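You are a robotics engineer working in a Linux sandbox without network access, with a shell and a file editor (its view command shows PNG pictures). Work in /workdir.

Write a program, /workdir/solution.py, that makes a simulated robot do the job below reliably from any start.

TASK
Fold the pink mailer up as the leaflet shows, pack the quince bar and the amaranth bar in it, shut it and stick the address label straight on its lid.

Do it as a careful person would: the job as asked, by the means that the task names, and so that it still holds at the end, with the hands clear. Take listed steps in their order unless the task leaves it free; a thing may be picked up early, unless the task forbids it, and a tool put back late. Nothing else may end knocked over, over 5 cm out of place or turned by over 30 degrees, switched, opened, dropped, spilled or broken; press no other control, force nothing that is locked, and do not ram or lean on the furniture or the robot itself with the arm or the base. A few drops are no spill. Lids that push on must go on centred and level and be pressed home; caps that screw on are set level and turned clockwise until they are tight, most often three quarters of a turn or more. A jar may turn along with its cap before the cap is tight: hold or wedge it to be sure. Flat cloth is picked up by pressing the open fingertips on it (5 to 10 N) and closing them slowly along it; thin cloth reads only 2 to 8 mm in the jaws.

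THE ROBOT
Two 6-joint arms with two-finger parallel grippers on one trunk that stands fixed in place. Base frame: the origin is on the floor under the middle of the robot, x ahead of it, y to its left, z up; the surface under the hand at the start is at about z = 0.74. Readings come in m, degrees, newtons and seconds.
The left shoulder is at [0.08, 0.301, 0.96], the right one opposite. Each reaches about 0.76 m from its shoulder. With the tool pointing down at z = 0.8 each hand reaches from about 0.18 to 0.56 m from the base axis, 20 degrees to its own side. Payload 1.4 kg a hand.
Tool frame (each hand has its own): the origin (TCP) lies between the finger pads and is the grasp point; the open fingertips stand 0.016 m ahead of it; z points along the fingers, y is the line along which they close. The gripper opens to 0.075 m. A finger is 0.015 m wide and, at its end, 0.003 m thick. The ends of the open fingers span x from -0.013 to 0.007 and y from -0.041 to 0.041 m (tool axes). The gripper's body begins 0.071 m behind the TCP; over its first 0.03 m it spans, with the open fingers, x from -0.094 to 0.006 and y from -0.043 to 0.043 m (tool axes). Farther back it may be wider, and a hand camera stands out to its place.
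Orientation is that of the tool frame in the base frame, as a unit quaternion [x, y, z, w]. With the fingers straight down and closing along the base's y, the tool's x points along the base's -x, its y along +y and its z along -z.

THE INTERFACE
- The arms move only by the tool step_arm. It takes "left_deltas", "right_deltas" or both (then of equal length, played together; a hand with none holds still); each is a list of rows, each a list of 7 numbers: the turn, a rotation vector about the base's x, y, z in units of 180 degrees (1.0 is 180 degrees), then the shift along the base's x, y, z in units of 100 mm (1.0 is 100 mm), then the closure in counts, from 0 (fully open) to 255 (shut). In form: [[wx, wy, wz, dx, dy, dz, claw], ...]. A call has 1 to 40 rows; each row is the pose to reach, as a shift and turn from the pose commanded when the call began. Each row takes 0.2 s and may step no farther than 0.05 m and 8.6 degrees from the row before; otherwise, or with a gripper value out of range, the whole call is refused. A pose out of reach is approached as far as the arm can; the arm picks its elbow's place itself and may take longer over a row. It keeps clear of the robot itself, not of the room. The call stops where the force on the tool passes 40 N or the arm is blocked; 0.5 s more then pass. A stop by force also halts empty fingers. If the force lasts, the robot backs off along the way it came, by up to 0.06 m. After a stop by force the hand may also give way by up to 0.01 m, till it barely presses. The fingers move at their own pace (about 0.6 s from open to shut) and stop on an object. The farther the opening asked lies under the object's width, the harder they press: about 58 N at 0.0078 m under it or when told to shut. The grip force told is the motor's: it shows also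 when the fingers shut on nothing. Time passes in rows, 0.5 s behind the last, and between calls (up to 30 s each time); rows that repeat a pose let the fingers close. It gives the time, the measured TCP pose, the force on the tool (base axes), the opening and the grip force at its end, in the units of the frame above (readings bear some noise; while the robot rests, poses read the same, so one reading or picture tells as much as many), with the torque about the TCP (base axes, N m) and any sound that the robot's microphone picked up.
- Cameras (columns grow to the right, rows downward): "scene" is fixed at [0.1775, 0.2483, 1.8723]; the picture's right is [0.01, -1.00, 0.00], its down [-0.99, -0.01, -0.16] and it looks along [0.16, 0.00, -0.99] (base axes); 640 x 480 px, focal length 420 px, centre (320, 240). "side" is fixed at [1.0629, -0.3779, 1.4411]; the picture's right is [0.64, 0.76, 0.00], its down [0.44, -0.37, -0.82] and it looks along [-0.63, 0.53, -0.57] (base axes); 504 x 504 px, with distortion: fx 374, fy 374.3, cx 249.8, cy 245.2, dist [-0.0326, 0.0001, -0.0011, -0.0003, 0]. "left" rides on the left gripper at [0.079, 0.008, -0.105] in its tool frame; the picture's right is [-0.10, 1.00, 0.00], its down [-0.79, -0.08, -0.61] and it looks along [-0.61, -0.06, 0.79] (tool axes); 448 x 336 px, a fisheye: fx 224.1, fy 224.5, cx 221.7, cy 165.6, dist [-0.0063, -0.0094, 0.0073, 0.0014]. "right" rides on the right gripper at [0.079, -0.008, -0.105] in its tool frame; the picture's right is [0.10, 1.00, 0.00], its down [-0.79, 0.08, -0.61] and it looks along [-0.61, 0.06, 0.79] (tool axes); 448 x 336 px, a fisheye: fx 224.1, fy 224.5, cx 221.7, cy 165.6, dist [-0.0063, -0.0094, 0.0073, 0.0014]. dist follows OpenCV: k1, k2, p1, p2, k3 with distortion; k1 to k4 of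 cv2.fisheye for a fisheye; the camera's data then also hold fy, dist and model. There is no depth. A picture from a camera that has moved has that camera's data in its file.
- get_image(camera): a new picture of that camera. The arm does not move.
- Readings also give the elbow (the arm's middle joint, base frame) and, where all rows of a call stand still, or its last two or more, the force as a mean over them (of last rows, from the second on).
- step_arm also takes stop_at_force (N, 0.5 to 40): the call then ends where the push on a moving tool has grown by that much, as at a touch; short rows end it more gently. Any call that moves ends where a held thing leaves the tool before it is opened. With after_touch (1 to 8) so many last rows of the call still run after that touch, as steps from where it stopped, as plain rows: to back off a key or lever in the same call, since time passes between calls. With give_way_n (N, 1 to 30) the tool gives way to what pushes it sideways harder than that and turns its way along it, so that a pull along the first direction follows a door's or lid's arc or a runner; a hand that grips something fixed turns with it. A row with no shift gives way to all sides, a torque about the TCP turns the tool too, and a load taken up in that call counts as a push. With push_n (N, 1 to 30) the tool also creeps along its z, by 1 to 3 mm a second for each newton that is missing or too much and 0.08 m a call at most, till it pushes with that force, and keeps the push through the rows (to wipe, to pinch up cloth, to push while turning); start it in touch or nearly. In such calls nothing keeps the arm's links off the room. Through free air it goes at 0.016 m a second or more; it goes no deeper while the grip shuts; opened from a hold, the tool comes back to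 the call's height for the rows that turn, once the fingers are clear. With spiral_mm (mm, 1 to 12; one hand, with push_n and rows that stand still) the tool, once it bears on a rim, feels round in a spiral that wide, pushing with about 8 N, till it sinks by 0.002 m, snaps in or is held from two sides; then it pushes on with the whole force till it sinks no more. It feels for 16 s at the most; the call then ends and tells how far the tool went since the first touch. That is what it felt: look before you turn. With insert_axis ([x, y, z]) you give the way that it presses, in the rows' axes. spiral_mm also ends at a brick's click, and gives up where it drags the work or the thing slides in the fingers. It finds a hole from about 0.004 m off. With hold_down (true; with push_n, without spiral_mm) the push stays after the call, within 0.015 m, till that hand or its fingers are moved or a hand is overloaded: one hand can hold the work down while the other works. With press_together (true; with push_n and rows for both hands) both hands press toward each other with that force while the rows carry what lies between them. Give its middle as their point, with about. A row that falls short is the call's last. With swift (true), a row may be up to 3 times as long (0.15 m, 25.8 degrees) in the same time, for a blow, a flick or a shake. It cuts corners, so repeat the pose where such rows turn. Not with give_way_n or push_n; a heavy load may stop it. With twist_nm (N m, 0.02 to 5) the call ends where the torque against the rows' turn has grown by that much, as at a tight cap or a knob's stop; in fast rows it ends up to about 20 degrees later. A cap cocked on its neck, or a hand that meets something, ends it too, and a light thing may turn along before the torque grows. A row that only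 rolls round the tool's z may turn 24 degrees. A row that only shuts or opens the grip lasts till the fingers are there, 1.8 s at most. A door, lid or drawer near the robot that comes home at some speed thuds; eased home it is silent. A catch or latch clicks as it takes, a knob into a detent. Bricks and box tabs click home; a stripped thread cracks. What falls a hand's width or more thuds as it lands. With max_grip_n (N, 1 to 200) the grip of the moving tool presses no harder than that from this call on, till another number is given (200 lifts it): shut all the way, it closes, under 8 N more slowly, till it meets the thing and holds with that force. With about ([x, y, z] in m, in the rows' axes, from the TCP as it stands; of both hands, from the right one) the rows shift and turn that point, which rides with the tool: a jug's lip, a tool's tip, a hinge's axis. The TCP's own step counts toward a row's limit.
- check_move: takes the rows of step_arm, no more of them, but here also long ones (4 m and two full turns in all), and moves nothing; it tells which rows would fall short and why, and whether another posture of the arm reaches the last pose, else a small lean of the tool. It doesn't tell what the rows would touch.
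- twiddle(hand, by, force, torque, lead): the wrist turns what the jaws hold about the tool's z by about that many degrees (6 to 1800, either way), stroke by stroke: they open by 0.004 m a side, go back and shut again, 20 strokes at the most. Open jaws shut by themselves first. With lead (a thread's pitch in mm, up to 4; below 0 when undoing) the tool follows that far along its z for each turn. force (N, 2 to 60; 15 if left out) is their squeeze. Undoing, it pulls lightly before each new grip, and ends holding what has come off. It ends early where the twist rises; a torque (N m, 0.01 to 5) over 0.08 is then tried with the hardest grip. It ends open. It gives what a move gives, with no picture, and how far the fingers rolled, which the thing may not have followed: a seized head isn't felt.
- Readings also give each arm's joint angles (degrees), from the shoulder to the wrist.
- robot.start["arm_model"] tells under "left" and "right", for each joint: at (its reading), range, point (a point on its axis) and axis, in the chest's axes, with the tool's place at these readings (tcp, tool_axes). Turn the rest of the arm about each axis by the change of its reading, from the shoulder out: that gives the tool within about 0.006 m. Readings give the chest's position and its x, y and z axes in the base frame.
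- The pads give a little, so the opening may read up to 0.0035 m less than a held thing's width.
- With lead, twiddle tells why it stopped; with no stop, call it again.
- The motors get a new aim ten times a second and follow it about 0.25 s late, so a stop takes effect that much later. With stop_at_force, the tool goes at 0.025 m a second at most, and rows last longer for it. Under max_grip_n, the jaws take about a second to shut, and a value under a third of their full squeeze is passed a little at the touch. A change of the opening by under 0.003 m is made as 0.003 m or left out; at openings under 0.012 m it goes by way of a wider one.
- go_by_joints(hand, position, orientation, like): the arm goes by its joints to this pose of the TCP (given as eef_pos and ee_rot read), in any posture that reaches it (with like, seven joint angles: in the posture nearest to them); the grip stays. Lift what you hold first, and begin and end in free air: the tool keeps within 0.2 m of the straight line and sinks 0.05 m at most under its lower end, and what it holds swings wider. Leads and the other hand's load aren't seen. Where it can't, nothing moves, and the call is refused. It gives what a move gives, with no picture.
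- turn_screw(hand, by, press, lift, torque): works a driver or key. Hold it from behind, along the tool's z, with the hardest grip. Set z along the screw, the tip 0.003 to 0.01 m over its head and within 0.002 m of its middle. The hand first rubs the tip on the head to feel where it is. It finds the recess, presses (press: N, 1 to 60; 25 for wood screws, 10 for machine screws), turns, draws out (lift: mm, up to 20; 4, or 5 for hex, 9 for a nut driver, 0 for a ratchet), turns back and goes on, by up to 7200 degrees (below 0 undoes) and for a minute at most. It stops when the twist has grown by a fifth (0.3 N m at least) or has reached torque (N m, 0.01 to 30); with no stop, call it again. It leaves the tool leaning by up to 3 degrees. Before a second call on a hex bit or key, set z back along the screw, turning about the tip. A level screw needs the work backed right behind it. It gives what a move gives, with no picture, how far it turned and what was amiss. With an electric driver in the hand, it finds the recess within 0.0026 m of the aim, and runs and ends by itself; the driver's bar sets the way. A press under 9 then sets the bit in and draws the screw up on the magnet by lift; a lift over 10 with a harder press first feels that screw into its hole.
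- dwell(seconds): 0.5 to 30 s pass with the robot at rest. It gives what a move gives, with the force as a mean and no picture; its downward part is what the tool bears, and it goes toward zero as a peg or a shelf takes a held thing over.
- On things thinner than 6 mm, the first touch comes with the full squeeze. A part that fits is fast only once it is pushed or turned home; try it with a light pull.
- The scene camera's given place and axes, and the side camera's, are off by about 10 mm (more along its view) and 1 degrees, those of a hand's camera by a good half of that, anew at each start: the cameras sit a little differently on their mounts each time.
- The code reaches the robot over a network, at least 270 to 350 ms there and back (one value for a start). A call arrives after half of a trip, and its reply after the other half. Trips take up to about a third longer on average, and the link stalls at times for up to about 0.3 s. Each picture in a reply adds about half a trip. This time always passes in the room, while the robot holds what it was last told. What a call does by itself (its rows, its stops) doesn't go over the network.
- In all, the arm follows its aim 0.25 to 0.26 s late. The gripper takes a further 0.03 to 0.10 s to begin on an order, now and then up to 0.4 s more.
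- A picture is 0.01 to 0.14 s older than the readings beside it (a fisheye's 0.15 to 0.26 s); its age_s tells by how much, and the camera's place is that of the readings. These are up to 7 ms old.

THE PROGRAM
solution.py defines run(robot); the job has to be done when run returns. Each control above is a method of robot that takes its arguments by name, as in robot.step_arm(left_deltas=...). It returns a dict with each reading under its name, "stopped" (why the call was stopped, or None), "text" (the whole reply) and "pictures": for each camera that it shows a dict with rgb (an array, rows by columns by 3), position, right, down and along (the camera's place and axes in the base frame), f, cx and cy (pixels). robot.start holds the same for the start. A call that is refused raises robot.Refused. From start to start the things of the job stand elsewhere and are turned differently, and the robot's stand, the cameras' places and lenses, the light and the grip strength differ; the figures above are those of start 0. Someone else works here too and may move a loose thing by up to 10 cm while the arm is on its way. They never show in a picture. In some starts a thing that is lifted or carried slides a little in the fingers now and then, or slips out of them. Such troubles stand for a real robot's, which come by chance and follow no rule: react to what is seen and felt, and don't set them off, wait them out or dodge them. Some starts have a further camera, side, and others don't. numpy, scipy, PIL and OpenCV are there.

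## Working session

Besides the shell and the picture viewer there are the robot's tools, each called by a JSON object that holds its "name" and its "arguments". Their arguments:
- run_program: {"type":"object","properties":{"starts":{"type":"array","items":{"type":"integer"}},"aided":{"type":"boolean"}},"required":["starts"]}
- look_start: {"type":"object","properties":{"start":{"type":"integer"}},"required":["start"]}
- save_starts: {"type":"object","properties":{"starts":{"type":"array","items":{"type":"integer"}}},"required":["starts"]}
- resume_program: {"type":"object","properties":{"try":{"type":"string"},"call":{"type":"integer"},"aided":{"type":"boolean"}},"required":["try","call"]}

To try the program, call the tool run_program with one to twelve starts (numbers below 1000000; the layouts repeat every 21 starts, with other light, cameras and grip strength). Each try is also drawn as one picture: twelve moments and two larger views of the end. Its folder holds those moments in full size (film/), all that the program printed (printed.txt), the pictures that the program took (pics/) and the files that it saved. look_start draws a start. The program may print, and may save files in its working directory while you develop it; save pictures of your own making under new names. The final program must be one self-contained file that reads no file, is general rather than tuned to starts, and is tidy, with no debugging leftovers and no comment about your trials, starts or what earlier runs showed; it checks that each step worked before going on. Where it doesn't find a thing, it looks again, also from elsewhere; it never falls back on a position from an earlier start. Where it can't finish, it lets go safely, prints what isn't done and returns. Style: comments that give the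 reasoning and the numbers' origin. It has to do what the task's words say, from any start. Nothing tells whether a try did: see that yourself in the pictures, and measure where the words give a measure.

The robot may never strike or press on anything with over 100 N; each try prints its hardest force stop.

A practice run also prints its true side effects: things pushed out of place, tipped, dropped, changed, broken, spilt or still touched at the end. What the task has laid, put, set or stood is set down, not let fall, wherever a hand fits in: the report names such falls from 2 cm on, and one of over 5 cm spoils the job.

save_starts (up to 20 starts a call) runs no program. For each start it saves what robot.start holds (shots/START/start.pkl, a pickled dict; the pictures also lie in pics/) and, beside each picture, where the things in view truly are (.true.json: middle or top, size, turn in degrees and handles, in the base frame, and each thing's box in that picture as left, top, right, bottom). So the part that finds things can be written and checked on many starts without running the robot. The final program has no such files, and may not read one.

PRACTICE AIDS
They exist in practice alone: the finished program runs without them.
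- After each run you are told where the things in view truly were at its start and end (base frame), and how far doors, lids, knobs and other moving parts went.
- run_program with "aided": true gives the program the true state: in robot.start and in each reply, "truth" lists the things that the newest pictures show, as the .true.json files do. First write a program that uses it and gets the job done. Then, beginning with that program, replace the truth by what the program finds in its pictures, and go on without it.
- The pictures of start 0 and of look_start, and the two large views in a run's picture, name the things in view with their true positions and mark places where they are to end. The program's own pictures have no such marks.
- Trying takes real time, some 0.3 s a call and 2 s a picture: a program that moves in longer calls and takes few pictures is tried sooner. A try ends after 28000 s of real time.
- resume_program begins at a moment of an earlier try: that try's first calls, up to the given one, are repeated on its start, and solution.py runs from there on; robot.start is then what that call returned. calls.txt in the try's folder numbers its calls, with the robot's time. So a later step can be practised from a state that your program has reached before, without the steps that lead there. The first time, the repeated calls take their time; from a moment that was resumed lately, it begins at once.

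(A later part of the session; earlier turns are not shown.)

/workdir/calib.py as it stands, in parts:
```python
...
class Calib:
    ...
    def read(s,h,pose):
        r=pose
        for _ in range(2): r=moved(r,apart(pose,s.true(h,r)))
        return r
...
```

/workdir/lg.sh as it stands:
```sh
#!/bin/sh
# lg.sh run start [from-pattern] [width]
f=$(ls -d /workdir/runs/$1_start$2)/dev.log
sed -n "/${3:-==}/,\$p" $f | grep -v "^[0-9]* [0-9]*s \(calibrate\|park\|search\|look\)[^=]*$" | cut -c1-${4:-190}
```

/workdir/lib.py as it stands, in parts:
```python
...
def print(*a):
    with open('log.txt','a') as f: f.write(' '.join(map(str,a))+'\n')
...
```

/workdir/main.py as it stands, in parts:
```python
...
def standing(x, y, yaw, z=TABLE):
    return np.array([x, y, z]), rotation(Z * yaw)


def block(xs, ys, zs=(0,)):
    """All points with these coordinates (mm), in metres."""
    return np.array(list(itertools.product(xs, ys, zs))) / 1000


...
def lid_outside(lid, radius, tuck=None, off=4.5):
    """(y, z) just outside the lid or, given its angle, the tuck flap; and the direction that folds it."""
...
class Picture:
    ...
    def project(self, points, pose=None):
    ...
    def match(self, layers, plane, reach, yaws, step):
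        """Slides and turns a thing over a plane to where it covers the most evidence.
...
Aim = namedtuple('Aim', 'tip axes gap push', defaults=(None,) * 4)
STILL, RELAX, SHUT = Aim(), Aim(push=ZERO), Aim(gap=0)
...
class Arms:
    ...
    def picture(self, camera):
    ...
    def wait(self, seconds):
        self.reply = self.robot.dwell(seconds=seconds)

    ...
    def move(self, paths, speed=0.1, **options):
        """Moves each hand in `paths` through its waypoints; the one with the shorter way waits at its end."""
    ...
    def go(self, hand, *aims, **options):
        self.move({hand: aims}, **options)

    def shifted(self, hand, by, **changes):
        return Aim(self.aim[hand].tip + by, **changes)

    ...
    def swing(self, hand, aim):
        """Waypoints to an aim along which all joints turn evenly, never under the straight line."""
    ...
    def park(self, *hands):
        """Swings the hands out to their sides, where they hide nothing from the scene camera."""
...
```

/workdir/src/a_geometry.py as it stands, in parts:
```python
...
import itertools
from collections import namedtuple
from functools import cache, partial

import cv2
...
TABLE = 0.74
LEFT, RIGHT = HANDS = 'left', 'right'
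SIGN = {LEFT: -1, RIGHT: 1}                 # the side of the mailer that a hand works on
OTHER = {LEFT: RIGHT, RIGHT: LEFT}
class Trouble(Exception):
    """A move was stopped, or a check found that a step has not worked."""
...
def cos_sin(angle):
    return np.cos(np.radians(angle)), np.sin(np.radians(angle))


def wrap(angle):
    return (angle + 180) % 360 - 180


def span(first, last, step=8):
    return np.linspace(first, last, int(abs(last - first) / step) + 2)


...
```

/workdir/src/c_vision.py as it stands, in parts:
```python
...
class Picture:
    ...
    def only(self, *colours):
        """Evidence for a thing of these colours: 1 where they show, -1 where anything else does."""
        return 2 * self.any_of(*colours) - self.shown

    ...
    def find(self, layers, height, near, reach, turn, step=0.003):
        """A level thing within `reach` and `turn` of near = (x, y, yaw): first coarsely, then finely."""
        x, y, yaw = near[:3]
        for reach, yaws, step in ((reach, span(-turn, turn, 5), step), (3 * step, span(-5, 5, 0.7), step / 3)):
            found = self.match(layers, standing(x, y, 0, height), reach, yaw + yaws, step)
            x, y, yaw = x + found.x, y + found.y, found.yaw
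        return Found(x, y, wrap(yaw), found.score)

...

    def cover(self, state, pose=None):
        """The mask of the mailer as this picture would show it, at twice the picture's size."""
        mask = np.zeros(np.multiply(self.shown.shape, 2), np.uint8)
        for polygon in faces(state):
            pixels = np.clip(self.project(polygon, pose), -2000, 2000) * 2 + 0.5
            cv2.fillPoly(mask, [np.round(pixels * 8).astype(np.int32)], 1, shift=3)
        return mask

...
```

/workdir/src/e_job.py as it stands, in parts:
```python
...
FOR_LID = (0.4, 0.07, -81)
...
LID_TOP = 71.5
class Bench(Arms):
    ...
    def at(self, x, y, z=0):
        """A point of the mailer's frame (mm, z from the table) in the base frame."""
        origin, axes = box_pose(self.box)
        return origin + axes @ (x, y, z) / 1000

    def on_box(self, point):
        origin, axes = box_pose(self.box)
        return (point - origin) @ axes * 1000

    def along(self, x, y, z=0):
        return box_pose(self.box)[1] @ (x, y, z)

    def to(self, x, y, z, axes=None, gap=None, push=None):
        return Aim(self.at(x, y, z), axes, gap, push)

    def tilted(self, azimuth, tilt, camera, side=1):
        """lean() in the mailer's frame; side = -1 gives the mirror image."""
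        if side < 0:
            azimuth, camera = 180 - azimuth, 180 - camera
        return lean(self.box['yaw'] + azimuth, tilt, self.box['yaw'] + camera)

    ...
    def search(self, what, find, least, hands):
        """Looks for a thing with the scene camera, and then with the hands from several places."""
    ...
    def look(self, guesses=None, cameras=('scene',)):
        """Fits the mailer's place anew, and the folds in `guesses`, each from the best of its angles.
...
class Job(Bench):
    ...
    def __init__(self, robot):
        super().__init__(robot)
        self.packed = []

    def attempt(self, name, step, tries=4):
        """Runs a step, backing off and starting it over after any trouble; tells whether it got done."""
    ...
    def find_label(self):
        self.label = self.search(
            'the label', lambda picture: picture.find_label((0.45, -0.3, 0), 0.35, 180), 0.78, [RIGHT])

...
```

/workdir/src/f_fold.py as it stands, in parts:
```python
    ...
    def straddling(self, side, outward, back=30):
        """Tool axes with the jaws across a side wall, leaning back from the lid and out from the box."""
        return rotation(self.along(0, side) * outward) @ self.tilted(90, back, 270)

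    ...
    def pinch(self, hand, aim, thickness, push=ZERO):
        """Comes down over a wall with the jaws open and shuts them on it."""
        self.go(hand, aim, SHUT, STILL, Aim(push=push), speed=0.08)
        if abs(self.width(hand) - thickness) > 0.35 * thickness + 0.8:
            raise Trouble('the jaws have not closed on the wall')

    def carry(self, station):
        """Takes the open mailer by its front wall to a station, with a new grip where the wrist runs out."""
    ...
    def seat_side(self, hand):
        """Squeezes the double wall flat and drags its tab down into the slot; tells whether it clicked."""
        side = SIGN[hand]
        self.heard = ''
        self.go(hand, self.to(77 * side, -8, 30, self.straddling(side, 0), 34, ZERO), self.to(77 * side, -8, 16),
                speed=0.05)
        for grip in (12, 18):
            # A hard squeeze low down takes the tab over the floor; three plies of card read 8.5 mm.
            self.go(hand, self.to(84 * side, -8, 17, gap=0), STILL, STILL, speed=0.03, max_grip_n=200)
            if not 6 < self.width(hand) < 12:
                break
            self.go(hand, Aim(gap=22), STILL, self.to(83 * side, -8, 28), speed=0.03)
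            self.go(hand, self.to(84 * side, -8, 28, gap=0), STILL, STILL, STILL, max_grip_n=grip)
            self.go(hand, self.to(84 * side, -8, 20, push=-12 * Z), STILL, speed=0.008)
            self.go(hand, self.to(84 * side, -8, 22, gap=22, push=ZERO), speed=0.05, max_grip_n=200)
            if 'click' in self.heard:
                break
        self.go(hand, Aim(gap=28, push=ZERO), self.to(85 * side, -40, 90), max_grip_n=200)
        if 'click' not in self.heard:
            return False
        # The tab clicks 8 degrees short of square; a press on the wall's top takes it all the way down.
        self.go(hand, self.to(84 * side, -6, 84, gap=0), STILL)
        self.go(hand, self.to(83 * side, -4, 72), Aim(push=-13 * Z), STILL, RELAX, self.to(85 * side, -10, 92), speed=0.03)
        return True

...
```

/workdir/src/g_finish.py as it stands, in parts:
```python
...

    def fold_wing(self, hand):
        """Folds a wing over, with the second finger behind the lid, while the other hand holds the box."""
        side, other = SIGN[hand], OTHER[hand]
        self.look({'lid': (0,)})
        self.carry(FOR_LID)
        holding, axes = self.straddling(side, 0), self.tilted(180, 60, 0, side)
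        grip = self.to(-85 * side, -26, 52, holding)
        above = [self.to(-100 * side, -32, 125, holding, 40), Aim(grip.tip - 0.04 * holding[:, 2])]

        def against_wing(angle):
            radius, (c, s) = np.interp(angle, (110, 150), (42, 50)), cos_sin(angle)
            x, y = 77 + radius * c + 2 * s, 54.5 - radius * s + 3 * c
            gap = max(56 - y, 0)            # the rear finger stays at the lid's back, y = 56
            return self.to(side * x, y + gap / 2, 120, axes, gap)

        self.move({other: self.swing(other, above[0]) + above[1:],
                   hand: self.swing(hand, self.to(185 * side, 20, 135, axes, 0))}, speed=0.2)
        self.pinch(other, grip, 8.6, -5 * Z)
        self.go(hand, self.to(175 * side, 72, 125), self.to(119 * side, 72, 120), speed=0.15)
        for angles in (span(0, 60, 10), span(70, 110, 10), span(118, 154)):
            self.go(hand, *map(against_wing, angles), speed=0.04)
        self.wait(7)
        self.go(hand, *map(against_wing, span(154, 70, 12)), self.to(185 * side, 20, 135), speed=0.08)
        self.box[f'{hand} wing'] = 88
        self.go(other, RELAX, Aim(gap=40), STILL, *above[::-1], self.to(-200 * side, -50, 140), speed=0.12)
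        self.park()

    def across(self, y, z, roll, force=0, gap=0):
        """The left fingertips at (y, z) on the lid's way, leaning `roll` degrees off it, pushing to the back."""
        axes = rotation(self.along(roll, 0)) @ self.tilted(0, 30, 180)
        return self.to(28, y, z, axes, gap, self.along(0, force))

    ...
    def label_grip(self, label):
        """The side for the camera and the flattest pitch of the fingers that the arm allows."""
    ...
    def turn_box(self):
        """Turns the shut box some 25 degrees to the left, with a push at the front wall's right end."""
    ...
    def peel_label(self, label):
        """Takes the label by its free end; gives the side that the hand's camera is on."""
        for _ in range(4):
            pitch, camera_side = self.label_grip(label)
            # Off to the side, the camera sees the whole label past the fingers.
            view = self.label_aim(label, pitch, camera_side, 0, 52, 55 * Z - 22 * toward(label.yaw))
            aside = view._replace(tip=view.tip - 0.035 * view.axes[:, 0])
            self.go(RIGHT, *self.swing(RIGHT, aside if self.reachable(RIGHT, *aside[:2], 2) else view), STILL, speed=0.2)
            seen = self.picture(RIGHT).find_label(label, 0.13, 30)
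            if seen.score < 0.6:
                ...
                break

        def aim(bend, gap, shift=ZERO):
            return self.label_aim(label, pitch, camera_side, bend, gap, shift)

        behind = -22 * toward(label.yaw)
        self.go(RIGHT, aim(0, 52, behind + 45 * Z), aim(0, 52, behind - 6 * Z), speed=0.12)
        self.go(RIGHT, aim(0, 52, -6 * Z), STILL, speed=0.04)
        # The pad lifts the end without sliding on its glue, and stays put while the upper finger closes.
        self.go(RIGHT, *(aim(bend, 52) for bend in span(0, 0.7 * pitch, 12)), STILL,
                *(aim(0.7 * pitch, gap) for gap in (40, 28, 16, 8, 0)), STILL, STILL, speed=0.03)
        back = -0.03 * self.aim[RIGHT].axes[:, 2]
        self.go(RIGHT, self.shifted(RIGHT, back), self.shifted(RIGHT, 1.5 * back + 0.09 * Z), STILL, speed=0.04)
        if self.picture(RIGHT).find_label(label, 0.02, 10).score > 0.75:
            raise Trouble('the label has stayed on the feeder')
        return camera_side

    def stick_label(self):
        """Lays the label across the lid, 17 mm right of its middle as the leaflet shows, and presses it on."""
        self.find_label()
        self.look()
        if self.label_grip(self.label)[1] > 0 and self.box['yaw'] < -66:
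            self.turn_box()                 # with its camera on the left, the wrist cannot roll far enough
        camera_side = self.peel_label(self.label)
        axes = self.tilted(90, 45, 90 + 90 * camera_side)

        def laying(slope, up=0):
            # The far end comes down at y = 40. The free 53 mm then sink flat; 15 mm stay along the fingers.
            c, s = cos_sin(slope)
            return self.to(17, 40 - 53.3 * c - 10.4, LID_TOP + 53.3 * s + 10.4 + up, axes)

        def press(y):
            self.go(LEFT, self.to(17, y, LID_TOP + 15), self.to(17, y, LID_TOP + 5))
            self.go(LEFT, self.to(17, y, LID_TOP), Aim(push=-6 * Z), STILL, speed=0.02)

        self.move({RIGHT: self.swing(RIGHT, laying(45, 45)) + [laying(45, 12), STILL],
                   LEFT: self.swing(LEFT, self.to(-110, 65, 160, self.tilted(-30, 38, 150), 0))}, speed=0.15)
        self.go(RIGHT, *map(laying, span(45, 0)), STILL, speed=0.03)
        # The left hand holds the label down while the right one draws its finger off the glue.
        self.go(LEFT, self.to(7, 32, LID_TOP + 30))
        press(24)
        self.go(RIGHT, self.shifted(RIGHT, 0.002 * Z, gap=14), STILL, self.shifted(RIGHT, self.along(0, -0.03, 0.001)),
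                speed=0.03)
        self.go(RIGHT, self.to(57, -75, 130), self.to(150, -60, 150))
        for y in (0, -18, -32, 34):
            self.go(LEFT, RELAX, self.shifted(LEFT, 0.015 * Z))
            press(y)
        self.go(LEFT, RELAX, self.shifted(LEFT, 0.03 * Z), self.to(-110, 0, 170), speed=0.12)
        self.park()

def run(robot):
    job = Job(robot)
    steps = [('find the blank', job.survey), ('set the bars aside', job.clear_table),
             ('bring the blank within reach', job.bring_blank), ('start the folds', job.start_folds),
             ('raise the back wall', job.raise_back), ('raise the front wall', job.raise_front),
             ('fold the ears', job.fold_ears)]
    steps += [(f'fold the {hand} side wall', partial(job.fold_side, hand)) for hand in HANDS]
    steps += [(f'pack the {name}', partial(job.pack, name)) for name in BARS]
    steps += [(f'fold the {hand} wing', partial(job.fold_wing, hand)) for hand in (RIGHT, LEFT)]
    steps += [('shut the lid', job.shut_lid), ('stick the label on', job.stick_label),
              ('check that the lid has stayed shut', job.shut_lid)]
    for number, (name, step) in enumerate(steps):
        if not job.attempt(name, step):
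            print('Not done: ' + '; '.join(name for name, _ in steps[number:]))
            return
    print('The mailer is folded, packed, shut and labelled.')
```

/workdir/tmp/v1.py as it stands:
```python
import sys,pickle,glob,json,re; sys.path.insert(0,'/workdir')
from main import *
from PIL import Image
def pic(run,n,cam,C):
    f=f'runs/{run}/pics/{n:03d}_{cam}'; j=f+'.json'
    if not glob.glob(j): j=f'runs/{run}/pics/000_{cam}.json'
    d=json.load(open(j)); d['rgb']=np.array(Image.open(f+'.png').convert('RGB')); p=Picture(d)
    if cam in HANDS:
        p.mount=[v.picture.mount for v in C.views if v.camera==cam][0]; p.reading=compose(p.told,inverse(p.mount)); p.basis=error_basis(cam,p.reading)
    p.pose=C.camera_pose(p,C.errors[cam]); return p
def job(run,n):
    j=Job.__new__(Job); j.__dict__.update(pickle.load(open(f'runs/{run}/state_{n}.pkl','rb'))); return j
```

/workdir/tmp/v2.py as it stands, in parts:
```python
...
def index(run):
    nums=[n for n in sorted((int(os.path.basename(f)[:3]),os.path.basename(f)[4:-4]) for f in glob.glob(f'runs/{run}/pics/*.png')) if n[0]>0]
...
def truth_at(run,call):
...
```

View /workdir/tmp/a.png

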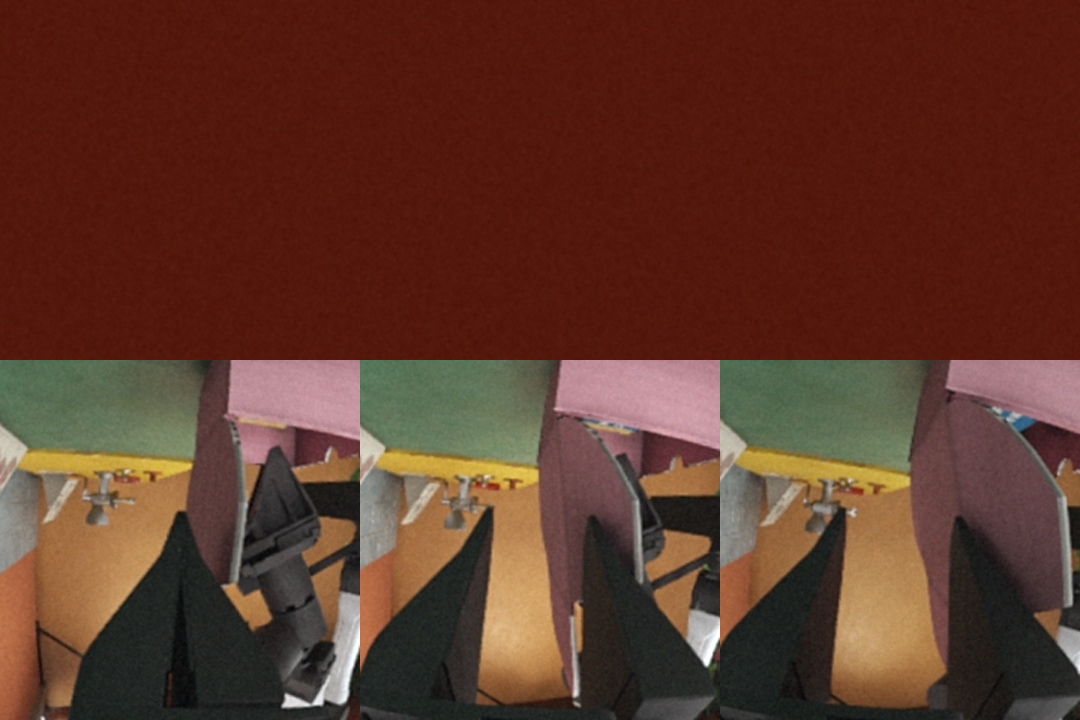

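```bash
cd /workdir && for s in 5 12 3; do ./lg.sh 096 $s "== stick" | grep -A5 "peel_label" | head -9 | cut -c1-120; done; grep "peel_label" runs/096_start5/dev.log | grep -o "label=.*"; python - <<'E'
import sys; sys.path.insert(0,'tmp')
from v2 import *
ims=[]
for run in ('096_start5','096_start12','096_start3'):
    I=index(run); st=sorted(int(f.split('_')[-1][:-4]) for f in glob.glob(f'runs/{run}/state_*.pkl'))
    st=[int(re.search(r'call (\d+)',l).group(1)) for l in open(f'runs/{run}/dev.log') if l.startswith('== stick')][0]; j=job(run,st)
    cs=[int(l.split()[0]) for l in open(f'runs/{run}/dev.log') if re.match(r'\d+ \d+s peel_label.* right',l)]
    p=pic(run,*I[cs[0]],j.calibration); f=p.find_label(j.label,0.13,30); print(run,np.round(np.multiply(f,(1000,1000,1,100)),1),np.round(np.multiply(j.label,(1000,1000,1,100)),1),j.label_grip(f))
    im=np.array(p.lens['rgb']).copy(); o,a=standing(*f[:3],FEEDER_TOP)
    im=cv2.resize(im,None,fx=2,fy=2,interpolation=cv2.INTER_CUBIC)
    for q in p.project(block((-40,-16,40),(-28,28))@a.T+o): cv2.circle(im,tuple(int(v) for v in q*2+.5),2,(255,0,0),-1)
    c=p.project(o).astype(int)*2; ims.append(cv2.getRectSubPix(im,(360,360),tuple(map(float,c))))
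cv2.imwrite('tmp/a.png',np.hstack(ims)[:,:,::-1])
E
```

```text
374 1096s peel_label:1690<stick_label R[408,-78,140]w53f1 
375 1096s peel_label:1691<stick_label right 
376 1098s peel_label:1703<stick_label R[450,-92,81]w53f2 
377 1100s peel_label:1704<stick_label R[457,-71,80]w53f5 
378 1103s peel_label:1706<stick_label R[456,-78,88]w0f1 STOP stopped in row 11 (right hand): the force on the tool passe
   TROUBLE stopped in row 11 (right hand): the force on the tool passed its limit at 40 N (the readings are from after t
   BACK OFF
379 1105s back_off:952 L[-498,-121,210]w12f1 R[455,-78,88]w12f3 label=(402,-393,822,-107,'tilt10')
380 1106s back_off:958 L[-498,-121,210]w12f1 
410 1182s peel_label:1690<stick_label R[269,-157,130]w52f2 
411 1182s peel_label:1691<stick_label right 
412 1184s peel_label:1703<stick_label R[309,-166,70]w52f3 
413 1186s peel_label:1704<stick_label R[312,-144,69]w52f2 
414 1189s peel_label:1706<stick_label R[311,-150,86]w0f4 label=(330,-260,827,-90)
415 1194s peel_label:1709<stick_label R[306,-178,211]w0f2 label=(284,-257,927,-90,'tilt67')
416 1194s peel_label:1710<stick_label right 
417 1200s stick_label:1732 L[-110,65,159]w0f2 R[17,-9,133]w0f1 label=(403,59,851,-79,'tilt49')
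418 1204s stick_label:1734 R[17,-24,82]w0f1 amaranth=(392,70,772,-81) label=(399,55,819,-79,'tilt2')
402 1192s peel_label:1690<stick_label R[407,-96,143]w52f3 
403 1192s peel_label:1691<stick_label right 
404 1194s peel_label:1703<stick_label R[446,-109,81]w52f3 
405 1196s peel_label:1704<stick_label R[449,-87,80]w52f2 
406 1200s peel_label:1706<stick_label R[449,-95,87]w0f6 label=(402,-388,824,-87)
407 1204s peel_label:1709<stick_label R[443,-134,197]w0f2 label=(360,-391,918,-88,'tilt43')
408 1204s peel_label:1710<stick_label right 
409 1211s stick_label:1732 L[-110,66,158]w0f6 R[17,-7,133]w0f1 label=(411,51,844,-80,'tilt49')
410 1215s stick_label:1734 R[18,-22,86]w0f6 label=(406,46,818,-80,'tilt3')
label=(405,-393,825,-105)
096_start5 [ 397.  -396.   -15.3   96.8] [ 394.  -390.   -15.3   94.8] (45, -1)
096_start12 [ 3.24e+02 -2.63e+02  2.00e-01  8.55e+01] [ 327.  -260.     0.8   97.7] (65, -1)
096_start3 [ 400.  -390.     2.2   85.5] [ 410.  -382.     3.5   98.1] (45, -1)
```

View /workdir/tmp/a.png

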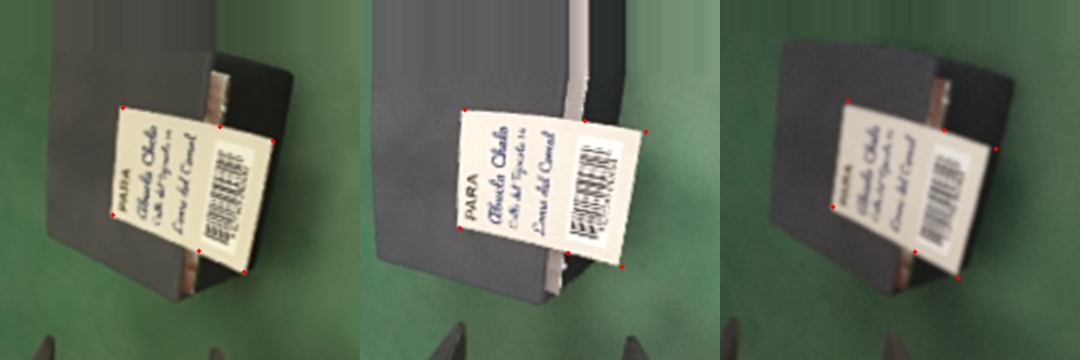

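```bash
cd /workdir && python - <<'E'
s=open('src/g_finish.py').read()
a=s.index("    def fold_wing(self"); b=s.index("    def across(self")
new='''    def turn_in_wing(self, hand):
        """Folds a wing over, with the second finger behind the lid, while the other hand holds the box."""
        side, other = SIGN[hand], OTHER[hand]
        holding, axes = self.straddling(side, 0), self.tilted(180, 60, 0, side)
        grip = self.to(-85 * side, -26, 52, holding)
        above = [self.to(-100 * side, -32, 125, holding, 40), Aim(grip.tip - 0.04 * holding[:, 2])]
        lid_back = lid_outside(np.clip(self.box['lid'], -5, 15), 50)[0][0]

        def against_wing(angle, force=0):
            radius, (c, s) = np.interp(angle, (110, 150), (44, 50)), cos_sin(angle)
            x, y = 77 + radius * c + 2 * s, lid_back - 2 - radius * s + 3 * c
            gap = max(lid_back - 0.5 - y, 0)        # the rear finger stays at the lid's back
            return self.to(side * x, y + gap / 2, 120, axes, gap, self.along(-side * s, -c) * force)

        self.move({other: self.swing(other, above[0]) + above[1:],
                   hand: self.swing(hand, self.to(185 * side, 20, 135, axes, 0))}, speed=0.2)
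        self.pinch(other, grip, 8.6, -5 * Z)
        self.go(hand, self.to(175 * side, 72, 125), self.to(121 * side, 72, 120), speed=0.15)
        # Until the wing lies between the jaws, the wrist bears the push, and gives by some 20 mm.
        for angles, force in ((span(0, 60, 10), 6), (span(70, 110, 10), 3), (span(118, 154), 0)):
            self.go(hand, *(against_wing(angle, force) for angle in angles), speed=0.04)
        self.wait(7)
        self.go(hand, *map(against_wing, span(154, 70, 12)), self.to(185 * side, 20, 135), speed=0.08)
        self.go(other, RELAX, Aim(gap=40), STILL, *above[::-1], self.to(-200 * side, -50, 140), speed=0.12)
        self.park()

    def fold_wing(self, hand):
        for _ in range(4):
            self.look({'lid': (0, 12), f'{hand} wing': (0, 45, 88)})
            if self.box[f'{hand} wing'] > 65:
                self.box[f'{hand} wing'] = 88
                return
            self.carry(FOR_LID)
            self.turn_in_wing(hand)
        raise Trouble(f'the {hand} wing does not stay folded')

'''
s=s[:a]+new+s[b:]
a=s.index("        # The pad lifts the end without"); b=s.index("def run(robot)")
new='''        # The pad lifts the end without sliding on its glue, and stays put while the upper finger closes.
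        self.held_label = camera_side
        with suppress(Trouble):             # the glue has the finger by now, so a stop is no reason to let go
            self.go(RIGHT, *(aim(bend, 52) for bend in span(0, 0.7 * pitch, 12)), STILL,
                    *(aim(0.7 * pitch, gap) for gap in (40, 28, 16, 8, 0)), speed=0.03)
        self.go(RIGHT, aim(0.7 * pitch, 0), STILL, STILL, speed=0.03)
        back = -0.03 * self.aim[RIGHT].axes[:, 2]
        self.go(RIGHT, self.shifted(RIGHT, back), self.shifted(RIGHT, 1.5 * back + 0.09 * Z), STILL, speed=0.04)
        if self.picture(RIGHT).find_label(label, 0.02, 10).score > 0.75:
            self.held_label = None
            raise Trouble('the label has stayed on the feeder')

    def press_label(self, y):
        self.go(LEFT, RELAX, self.shifted(LEFT, 0.015 * Z), self.to(17, y, LID_TOP + 15), self.to(17, y, LID_TOP + 5))
        self.go(LEFT, self.to(17, y, LID_TOP), Aim(push=-6 * Z), STILL, speed=0.02)

    def lay_label(self):
        """Lays the label across the lid, 17 mm right of its middle as the leaflet shows, and presses it on."""
        axes = self.tilted(90, 45, 90 + 90 * self.held_label)

        def laying(slope, up=0):
            # The far end comes down at y = 40. The free 53 mm then sink flat; 15 mm stay along the fingers.
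            c, s = cos_sin(slope)
            return self.to(17, 40 - 53.3 * c - 10.4, LID_TOP + 53.3 * s + 10.4 + up, axes, 0)

        self.move({RIGHT: self.swing(RIGHT, laying(45, 45)),
                   LEFT: self.swing(LEFT, self.to(-110, 65, 160, self.tilted(-30, 38, 150), 0))}, speed=0.15)
        self.go(RIGHT, laying(45, 12), STILL)
        self.go(RIGHT, *map(laying, span(45, 0)), STILL, speed=0.03)
        # The left hand holds the label down while the right one draws its finger off the glue.
        self.go(LEFT, self.to(7, 32, LID_TOP + 20))
        self.press_label(24)
        self.go(RIGHT, self.shifted(RIGHT, 0.002 * Z, gap=14), STILL, self.shifted(RIGHT, self.along(0, -0.03, 0.001)),
                speed=0.03)
        self.go(RIGHT, self.to(57, -75, 130), self.to(150, -60, 150))
        for y in (0, -18, -32, 34):
            self.press_label(y)
        self.go(LEFT, RELAX, self.shifted(LEFT, 0.03 * Z), self.to(-110, 0, 170), speed=0.12)
        self.park()

    def stick_label(self):
        for _ in range(3):
            top, = self.look()
            stuck = top.find_stuck_label((*self.at(17, 0)[:2], self.box['yaw'] + 90))
            if stuck.score > 0.5:
                askew = abs(wrap(stuck.yaw - self.box['yaw'] - 90))
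                if askew > 8:
                    print(f'The label sticks {askew:.0f} degrees askew.')
                return
            if self.held_label is None:
                self.find_label()
                if self.label_grip(self.label)[1] > 0 and self.box['yaw'] < -66:
                    self.turn_box()         # with its camera on the left, the wrist cannot roll far enough
                self.peel_label(self.label)
            self.lay_label()
        raise Trouble('the label is not on the lid')


'''
s=s[:a]+new+s[b:]
s=s.replace('"""Takes the label by its free end; gives the side that the hand\'s camera is on."""','"""Takes the label by its free end."""')
open('src/g_finish.py','w').write(s)

s=open('src/e_job.py').read()
s=s.replace("        self.packed = []\n","        self.packed = []\n        self.held_label = None              # once the right hand has the label: the side its camera is on\n")
open('src/e_job.py','w').write(s)
s=open('src/a_geometry.py').read()
s=s.replace("from collections import namedtuple\n","from collections import namedtuple\nfrom contextlib import suppress\n")
open('src/a_geometry.py','w').write(s)
s=open('src/f_fold.py').read()
s=s.replace('''            self.go(hand, self.to(84 * side, -8, 20, push=-12 * Z), STILL, speed=0.008)
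''','''            with suppress(Trouble):         # a tab that is not yet over its slot stands firm on the floor
                self.go(hand, self.to(84 * side, -8, 20, push=-12 * Z), STILL, speed=0.008, stop_at_force=30)
''')
open('src/f_fold.py','w').write(s)
s=open('src/c_vision.py').read()
s=s.replace('''    def cover(self''','''    def find_stuck_label(self, near):
        """The label on the lid, by the pink that shows round it."""
        around = [block((-40, 40), (s * 31, s * 40)) for s in (-1, 1)]
        layers = [(self.only('white', 'cream'), [block((-40, 40), (-28, 28))]), (self.only('pink'), around)]
        return self.find(layers, TABLE + LID_TOP / 1000, near, 0.04, 45)

    def cover(self''')
open('src/c_vision.py','w').write(s)
E
./mk.sh; cat > tmp/v7.py <<'E'
from v2 import *
for run in sys.argv[1:]:
    I=index(run); L=open(f'runs/{run}/dev.log').read().split('\n')
    st=[int(re.search(r'call (\d+)',l).group(1)) for l in L if l.startswith('== stick')][0]; j=job(run,st)
    w=[int(re.search(r'call (\d+)',l).group(1)) for l in L if l.startswith('== fold the right wing')][0]
    sh=[int(re.search(r'call (\d+)',l).group(1)) for l in L if l.startswith('== shut')][0]
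    for c in sorted(I):
        if I[c][1]!='scene' or c<w or sh+2<c<st: continue
        s=truth_at(run,c); j.picture=lambda cam: pic(run,*I[c],j.calibration)
        if c<=sh+2:
            out=[]
            for h in HANDS:
                j.box={k:v for k,v in s.items()}; j.look({'lid':(0,12),f'{h} wing':(0,45,88)}); out.append((s.get(h+' wing',0),round(j.box[h+' wing']),round(j.box['lid'])))
            print(run,c,out,s.get('lid'))
        else:
            j.box=dict(s); top,=j.look(); f=top.find_stuck_label((*j.at(17,0)[:2],j.box['yaw']+90)); print(run,c,np.round(j.on_box(np.array([f.x,f.y,0]))[:2]),round(wrap(f.yaw-j.box['yaw']-90),1),round(f.score,2))
E
python tmp/v7.py 096_start12 096_start3 096_start5 081_start17 2>&1 | head -50
```

```text
096_start12 324 [(0, 1, -1), (0, 0, -1)] 0
096_start12 331 [(0, 2, 0), (0, 2, 0)] 0
096_start12 342 [(0, 1, 2), (90, 85, 2)] 0
096_start12 353 [(91, 91, 1), (87, 85, 1)] 0
096_start12 408 [ 40. -17.] 2.6 -0.38
096_start12 409 [ 39. -16.] 2.6 -0.38
096_start12 438 [16. -2.] 1.4 0.98
096_start12 440 [16. -2.] 0.6 0.97
096_start3 316 [(0, 0, 0), (0, 88, 0)] -1
096_start3 323 [(0, 4, 0), (0, 88, -1)] -1
096_start3 334 [(0, 7, 1), (91, 88, 2)] -1
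096_start3 345 [(91, 92, 1), (87, 88, 2)] -1
096_start3 400 [ 44. -13.] -2.6 -0.36
096_start3 401 [ 13. -12.] -2.7 -0.37
096_start3 430 [20.  9.] 1.3 0.99
096_start3 432 [20.  9.] 0.6 0.99
096_start5 288 [(0, 6, -1), (-1, 0, -1)] 0
096_start5 295 [(0, 0, 0), (-1, -1, 1)] 0
096_start5 306 [(0, 0, 0), (91, 89, -2)] 0
096_start5 317 [(91, 88, -1), (86, 88, -1)] 0
096_start5 372 [27. -5.] -1.4 -0.34
096_start5 373 [44. -6.] -1.4 -0.34
096_start5 385 [27. -5.] -1.4 -0.33
096_start5 400 [38. -6.] 3.4 -0.34
081_start17 301 [(0, 2, 0), (0, 2, 0)] 0
081_start17 308 [(0, 1, 0), (0, 2, 0)] 0
081_start17 319 [(0, 4, 3), (90, 94, 3)] 0
081_start17 330 [(91, 93, 2), (87, 88, 2)] 0
081_start17 356 [ 43. -15.] 0.6 -0.35
081_start17 357 [ 43. -15.] 0.6 -0.35
081_start17 361 [ 43. -18.] 1.3 -0.36
```

```bash
cd /workdir && ls && wc -l src/*.py && cat cfg.json && cat mk.sh && cat tmp/v7.py
```

```text
__pycache__
cal_2.pkl
calib.py
cam.py
cfg.json
cl.sh
dev.py
dry.py
dry2.py
exp.py
kin.py
lg.sh
lib.py
log.txt
main.py
mk.sh
model.py
mont.py
opt.py
pics
runs
shape.py
shots
solution.py
src
start0
steps.py
tmp
wrapper.py
  181 src/a_geometry.py
   92 src/b_mailer.py
  266 src/c_vision.py
  254 src/d_arms.py
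  370 src/e_job.py
  340 src/f_fold.py
  293 src/g_finish.py
 1796 total
{"try":"096_start0","call":260,"exp":"wingpics"}
#!/bin/sh
cd /workdir && cat src/[a-g]_*.py > main.py
from v2 import *
for run in sys.argv[1:]:
    I=index(run); L=open(f'runs/{run}/dev.log').read().split('\n')
    st=[int(re.search(r'call (\d+)',l).group(1)) for l in L if l.startswith('== stick')][0]; j=job(run,st)
    w=[int(re.search(r'call (\d+)',l).group(1)) for l in L if l.startswith('== fold the right wing')][0]
    sh=[int(re.search(r'call (\d+)',l).group(1)) for l in L if l.startswith('== shut')][0]
    for c in sorted(I):
        if I[c][1]!='scene' or c<w or sh+2<c<st: continue
        s=truth_at(run,c); j.picture=lambda cam: pic(run,*I[c],j.calibration)
        if c<=sh+2:
            out=[]
            for h in HANDS:
                j.box={k:v for k,v in s.items()}; j.look({'lid':(0,12),f'{h} wing':(0,45,88)}); out.append((s.get(h+' wing',0),round(j.box[h+' wing']),round(j.box['lid'])))
            print(run,c,out,s.get('lid'))
        else:
            j.box=dict(s); top,=j.look(); f=top.find_stuck_label((*j.at(17,0)[:2],j.box['yaw']+90)); print(run,c,np.round(j.on_box(np.array([f.x,f.y,0]))[:2]),round(wrap(f.yaw-j.box['yaw']-90),1),round(f.score,2))
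```

```bash
cd /workdir && cat src/a_geometry.py src/b_mailer.py
```

```text
"""Folds the pink mailer, packs the two bars, shuts the lid and sticks the label on it.

The arms are soft and read a few degrees wrong, while the folds need 2 to 3 mm. So the program first
calibrates hands and cameras on the flat blank, whose outline is known. It then brings the mailer to
one station for each stage, where both hands have room, and works in the mailer's own frame. Card
springs back to about 0.6 of the angle that it was held at, so each fold is taken to about 150
degrees and held there to make it stand near 90.

Places in the base frame are in metres, places on the mailer and jaw gaps in mm, angles in degrees.
A pose is a pair (position, matrix of axes).
"""
import itertools
from collections import namedtuple
from contextlib import suppress
from functools import cache, partial

import cv2
import numpy as np
from scipy.spatial.transform import Rotation

X, Y, Z = np.eye(3)
ZERO = np.zeros(3)
TABLE = 0.74
LEFT, RIGHT = HANDS = 'left', 'right'
SIGN = {LEFT: -1, RIGHT: 1}                 # the side of the mailer that a hand works on
OTHER = {LEFT: RIGHT, RIGHT: LEFT}


class Trouble(Exception):
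    """A move was stopped, or a check found that a step has not worked."""


# ---------------------------------------------------------------------------------------- geometry

def cos_sin(angle):
    return np.cos(np.radians(angle)), np.sin(np.radians(angle))


def wrap(angle):
    return (angle + 180) % 360 - 180


def span(first, last, step=8):
    return np.linspace(first, last, int(abs(last - first) / step) + 2)


def toward(azimuth):
    return np.array([*cos_sin(azimuth), 0])


def rotation(vector):
    return cv2.Rodrigues(np.radians(vector))[0]


def rotation_vector(axes):
    return np.degrees(Rotation.from_matrix(axes).as_rotvec())


def lean(azimuth, tilt, camera):
    """Tool axes: from straight down, the camera on the side `camera`, tilted toward `azimuth`."""
    down = np.column_stack([toward(camera), toward(camera - 90), -Z])
    return rotation(toward(azimuth - 90) * tilt) @ down


def compose(a, b):
    return a[0] + a[1] @ b[0], a[1] @ b[1]


def inverse(pose):
    return -pose[1].T @ pose[0], pose[1].T


def nudged(pose, by):
    """The pose shifted by by[:3] (mm) and turned by by[3:6] (degrees)."""
    return pose[0] + by[:3] / 1000, rotation(by[3:6]) @ pose[1]


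def apart(a, b):
    """The nudge that takes pose b to pose a."""
    return np.r_[(a[0] - b[0]) * 1000, rotation_vector(a[1] @ b[1].T)]


def standing(x, y, yaw, z=TABLE):
    return np.array([x, y, z]), rotation(Z * yaw)


def block(xs, ys, zs=(0,)):
    """All points with these coordinates (mm), in metres."""
    return np.array(list(itertools.product(xs, ys, zs))) / 1000


def least_squares(residuals, x, scale, rounds):
    """Gauss-Newton in which residuals beyond `scale` count less and less; gives x and its information."""
    for _ in range(rounds):
        r = residuals(x)
        jacobian = np.column_stack([(residuals(x + 1e-3 * e) - r) / 1e-3 for e in np.eye(len(x))])
        step = np.zeros(len(x))
        for _ in range(4):
            weight = 1 / np.hypot(1, (r + jacobian @ step) / scale)
            information = jacobian.T @ (jacobian * weight[:, None])
            step = -np.linalg.solve(information, jacobian.T @ (weight * r))
        x = x + step
    return x, information


# ----------------------------------------------------------------------------------------- the arm

# Offsets and axes of the six joints from the shoulder out, and their ranges, after arm_model.
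CHAIN = (((0, 0, 0), Z), ((0.02, 0, 0), Y), ((0, 0, 0.264), Y),
         ((0.245, 0, 0.06), Y), ((0.074, 0, 0), Z), ((0, 0, 0), X))
RANGES = np.array([(-140, 140), (-88, 118), (2, 175), (-88, 88), (-88, 88), (-118, 118)])
STIFFNESS = np.array([220, 260, 170, 14, 16, 11])       # N m per radian: how far the joints give
TIP = np.array([0.001, 0, 0.016])                       # the middle of the fingertips, in tool axes
TO_TIP = np.array([0.1823, 0, -0.045])                  # the same point, from the wrist's centre
# Points over the gripper's body, its camera and the wrist, from the fingertips in tool axes.
BULK = np.concatenate([block((-95, -45, 5), (-47, 0, 47), (-138, -87)),
                       block((61, 103), (-26, 26), (-151, -111)),
                       block((-80, -45, -10), (-35, 0, 35), (-216, -180, -150))])


def shoulder(hand):
    return np.array([0.06, -0.3 * SIGN[hand], 0.96])


def heading(hand, point):
    x, y = point[:2] - shoulder(hand)[:2]
    return np.degrees(np.arctan2(y, x))


def joints(hand, tip, axes):
    """The joint angles that put the fingertips at this pose; beyond reach, the arm is stretched."""
    along = axes[:, 2]
    wrist = tip - TO_TIP[0] * along + TO_TIP[2] * axes[:, 0] - shoulder(hand)
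    yaw = np.arctan2(wrist[1], wrist[0])
    out = toward(np.degrees(yaw))
    across = np.array([-out[1], out[0], 0])
    pitch = (np.arctan2(-along[2], along @ out) + np.pi / 2) % (2 * np.pi) - np.pi / 2
    link = np.cos(pitch) * out - np.sin(pitch) * Z
    bend = wrist - 0.074 * link - 0.02 * out
    upper, fore, distance = 0.264, np.hypot(0.245, 0.06), np.linalg.norm(bend)
    inner = np.arccos(np.clip((upper ** 2 + fore ** 2 - distance ** 2) / (2 * upper * fore), -1, 1))
    lift = np.pi / 2 - np.arctan2(bend[2], bend @ out) - np.arctan2(fore * np.sin(inner),
                                                                    upper - fore * np.cos(inner))
    elbow = np.pi - inner + np.arctan2(0.06, 0.245)
    unrolled = -np.sin(pitch) * out - np.cos(pitch) * Z
    roll = np.arctan2(-axes[:, 1] @ unrolled, axes[:, 0] @ unrolled)
    return np.degrees([yaw, lift, elbow, pitch - lift - elbow + np.pi / 2,
                       np.arcsin(np.clip(along @ across, -1, 1)), roll])


def links(hand, angles):
    """The joints' axes, a point on each, and the pose of the fingertips."""
    place, axes, lines, points = shoulder(hand), np.eye(3), [], []
    for (offset, axis), angle in zip(CHAIN, angles - np.array([0, 0, 90, 0, 0, 0])):
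        place = place + axes @ offset
        lines.append(axes @ axis)
        points.append(place)
        axes = axes @ rotation(axis * angle)
    return np.array(lines), np.array(points), (place + axes @ TO_TIP, axes @ np.column_stack([-Z, Y, X]))


def in_range(hand, tip, axes, spare):
    """Whether the pose leaves `spare` degrees at each joint and keeps off the robot's chest."""
    angles = joints(hand, tip, axes)
    bulk = BULK @ axes.T + tip
    # The elbow is straight at 14 degrees; the chest's keep-out ends at x = 0.172 and z = 0.925.
    return (min((angles - RANGES[:, 0]).min(), (RANGES[:, 1] - angles).min(), angles[2] - 20) > spare
            and not np.any((bulk[:, 0] < 0.178) & (bulk[:, 2] < 0.935)))


def leans(hand, tip, axes, farthest):
    """These axes as they are, and then leaning ever more out from the shoulder, or in toward it."""
    line = toward(heading(hand, tip) - 90)
    return (rotation(line * tilt) @ axes for tilt in sorted(np.arange(-8, 19) * farthest / 18, key=abs))


def lowest(axes, gap=0):
    """How far the lowest corner of the fingers' ends lies under the middle of the fingertips."""
    return -(block((-6, 6), (-3 - gap / 2, 3 + gap / 2)) @ axes[2]).min()


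# -------------------------------------------------------------------------------------- the mailer

# The blank as measured in hand-camera pictures, in mm from the middle of the base: x toward the
# right side wall, y toward the lid. A mailer's state is a dict with the base's x, y and yaw and with
# the fold angle of each panel that is not flat. The base has an angle too: while the back crease is
# only slightly bent, the lid's side may outweigh the base and rock it off the table.
CARD = 3
PLACE = ('x', 'y', 'yaw')
Panel = namedtuple('Panel', 'parent hinge axis outline')


def describe_blank():
    def both_halves(half):
        return half + [(-x, y) for x, y in half[::-1] if x]

    panels = {
        'base': Panel(None, (0, 51.5), -X, both_halves([(88.3, -51.5), (88.3, 51.5)])),
        'front': Panel('base', (0, -51.5), -X, both_halves(
            [(0, -107.7), (5.5, -109.2), (9.5, -113.2), (11, -118.7), (85, -118.7), (85, -51.5)])),
        'back': Panel('base', (0, 51.5), X, both_halves([(85, 51.5), (85, 119.4)])),
        'lid': Panel('back', (0, 119.4), X, both_halves([(77, 119.4), (77, 218.9)])),
        'tuck': Panel('lid', (0, 218.9), X, both_halves(
            [(73, 218.9), (73, 260), (70.3, 270), (63, 277.3), (53, 280)]))}
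    ear = [(85, 54), (128, 54.5), (131.8, 58), (131.8, 101.5), (106, 115.5), (85, 117)]
    wing = [(77, 120.5), (88, 121.5), (98, 125), (115, 138), (127, 151), (136, 162), (136, 190), (77, 211.5)]
    for side, s in SIGN.items():
        for name, parent, outline in (
                ('outer', 'base', [(88.3, -53), (156.4, -53), (156.4, 53), (88.3, 53)]),
                ('top', f'{side} outer', [(156.4, -48), (163, -48), (163, 48), (156.4, 48)]),
                ('inner', f'{side} top', [(163, -48), (228.2, -46), (228.2, 46), (163, 48)]),
                ('front ear', 'front', [(x, -y) for x, y in ear]), ('back ear', 'back', ear),
                ('wing', 'lid', wing)):
            panels[f'{side} {name}'] = Panel(parent, (s * outline[0][0], 0), -s * Y,
                                             [(s * x, y) for x, y in outline])
    return panels


def rim_points(outline):
    """Points 6 mm apart along an outline, anticlockwise, and its direction at each."""
    corners = np.c_[outline, np.zeros(len(outline))] / 1000
    if np.cross(corners, np.roll(corners, -1, 0)).sum() < 0:
        corners = corners[::-1]
    points, directions = [], []
    for a, b in zip(corners, np.roll(corners, -1, 0)):
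        length = np.linalg.norm(b - a)
        count = max(1, round(length / 0.006))
        points += [a + (b - a) * (k + 0.5) / count for k in range(count)]
        directions += [(b - a) / length] * count
    return np.array(points), np.array(directions)


PANELS = describe_blank()
RIMS = {name: rim_points(panel.outline) for name, panel in PANELS.items()}


def box_pose(state):
    return standing(*(state[key] for key in PLACE))


def panel_poses(state):
    """For each panel, the pose that takes a point of the flat blank to its place in the room."""
    poses = {None: compose(box_pose(state), (Z * CARD / 2000, np.eye(3)))}
    for name, panel in PANELS.items():
        hinge = np.array([*panel.hinge, 0]) / 1000
        fold = rotation(panel.axis * state[name]) if state.get(name) else np.eye(3)
        poses[name] = compose(poses[panel.parent], (hinge - fold @ hinge, fold))
    del poses[None]
    return poses


def faces(state):
    """Both faces of all panels as polygons, with corners at most 12 mm apart to follow a fisheye."""
    polygons = []
    for name, (origin, axes) in panel_poses(state).items():
        corners = np.c_[PANELS[name].outline, np.zeros(len(PANELS[name].outline))]
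        points = np.concatenate([np.linspace(a, b, int(np.linalg.norm(b - a) / 12) + 1, endpoint=False)
                                 for a, b in zip(corners, np.roll(corners, -1, 0))])
        polygons += [(points + Z * z) / 1000 @ axes.T + origin for z in (-CARD / 2, CARD / 2)]
    return polygons


def lid_outside(lid, radius, tuck=None, off=4.5):
    """(y, z) just outside the lid or, given its angle, the tuck flap; and the direction that folds it."""
    def up(angle):
        return np.array([-cos_sin(angle)[1], cos_sin(angle)[0]])

    hinge, angle = np.array([52, 69.5]), lid
    if tuck is not None:
        hinge, angle = hinge + 99.5 * up(lid), lid + tuck
    return hinge + radius * up(angle) - off * up(angle + 90), up(angle + 90)
```

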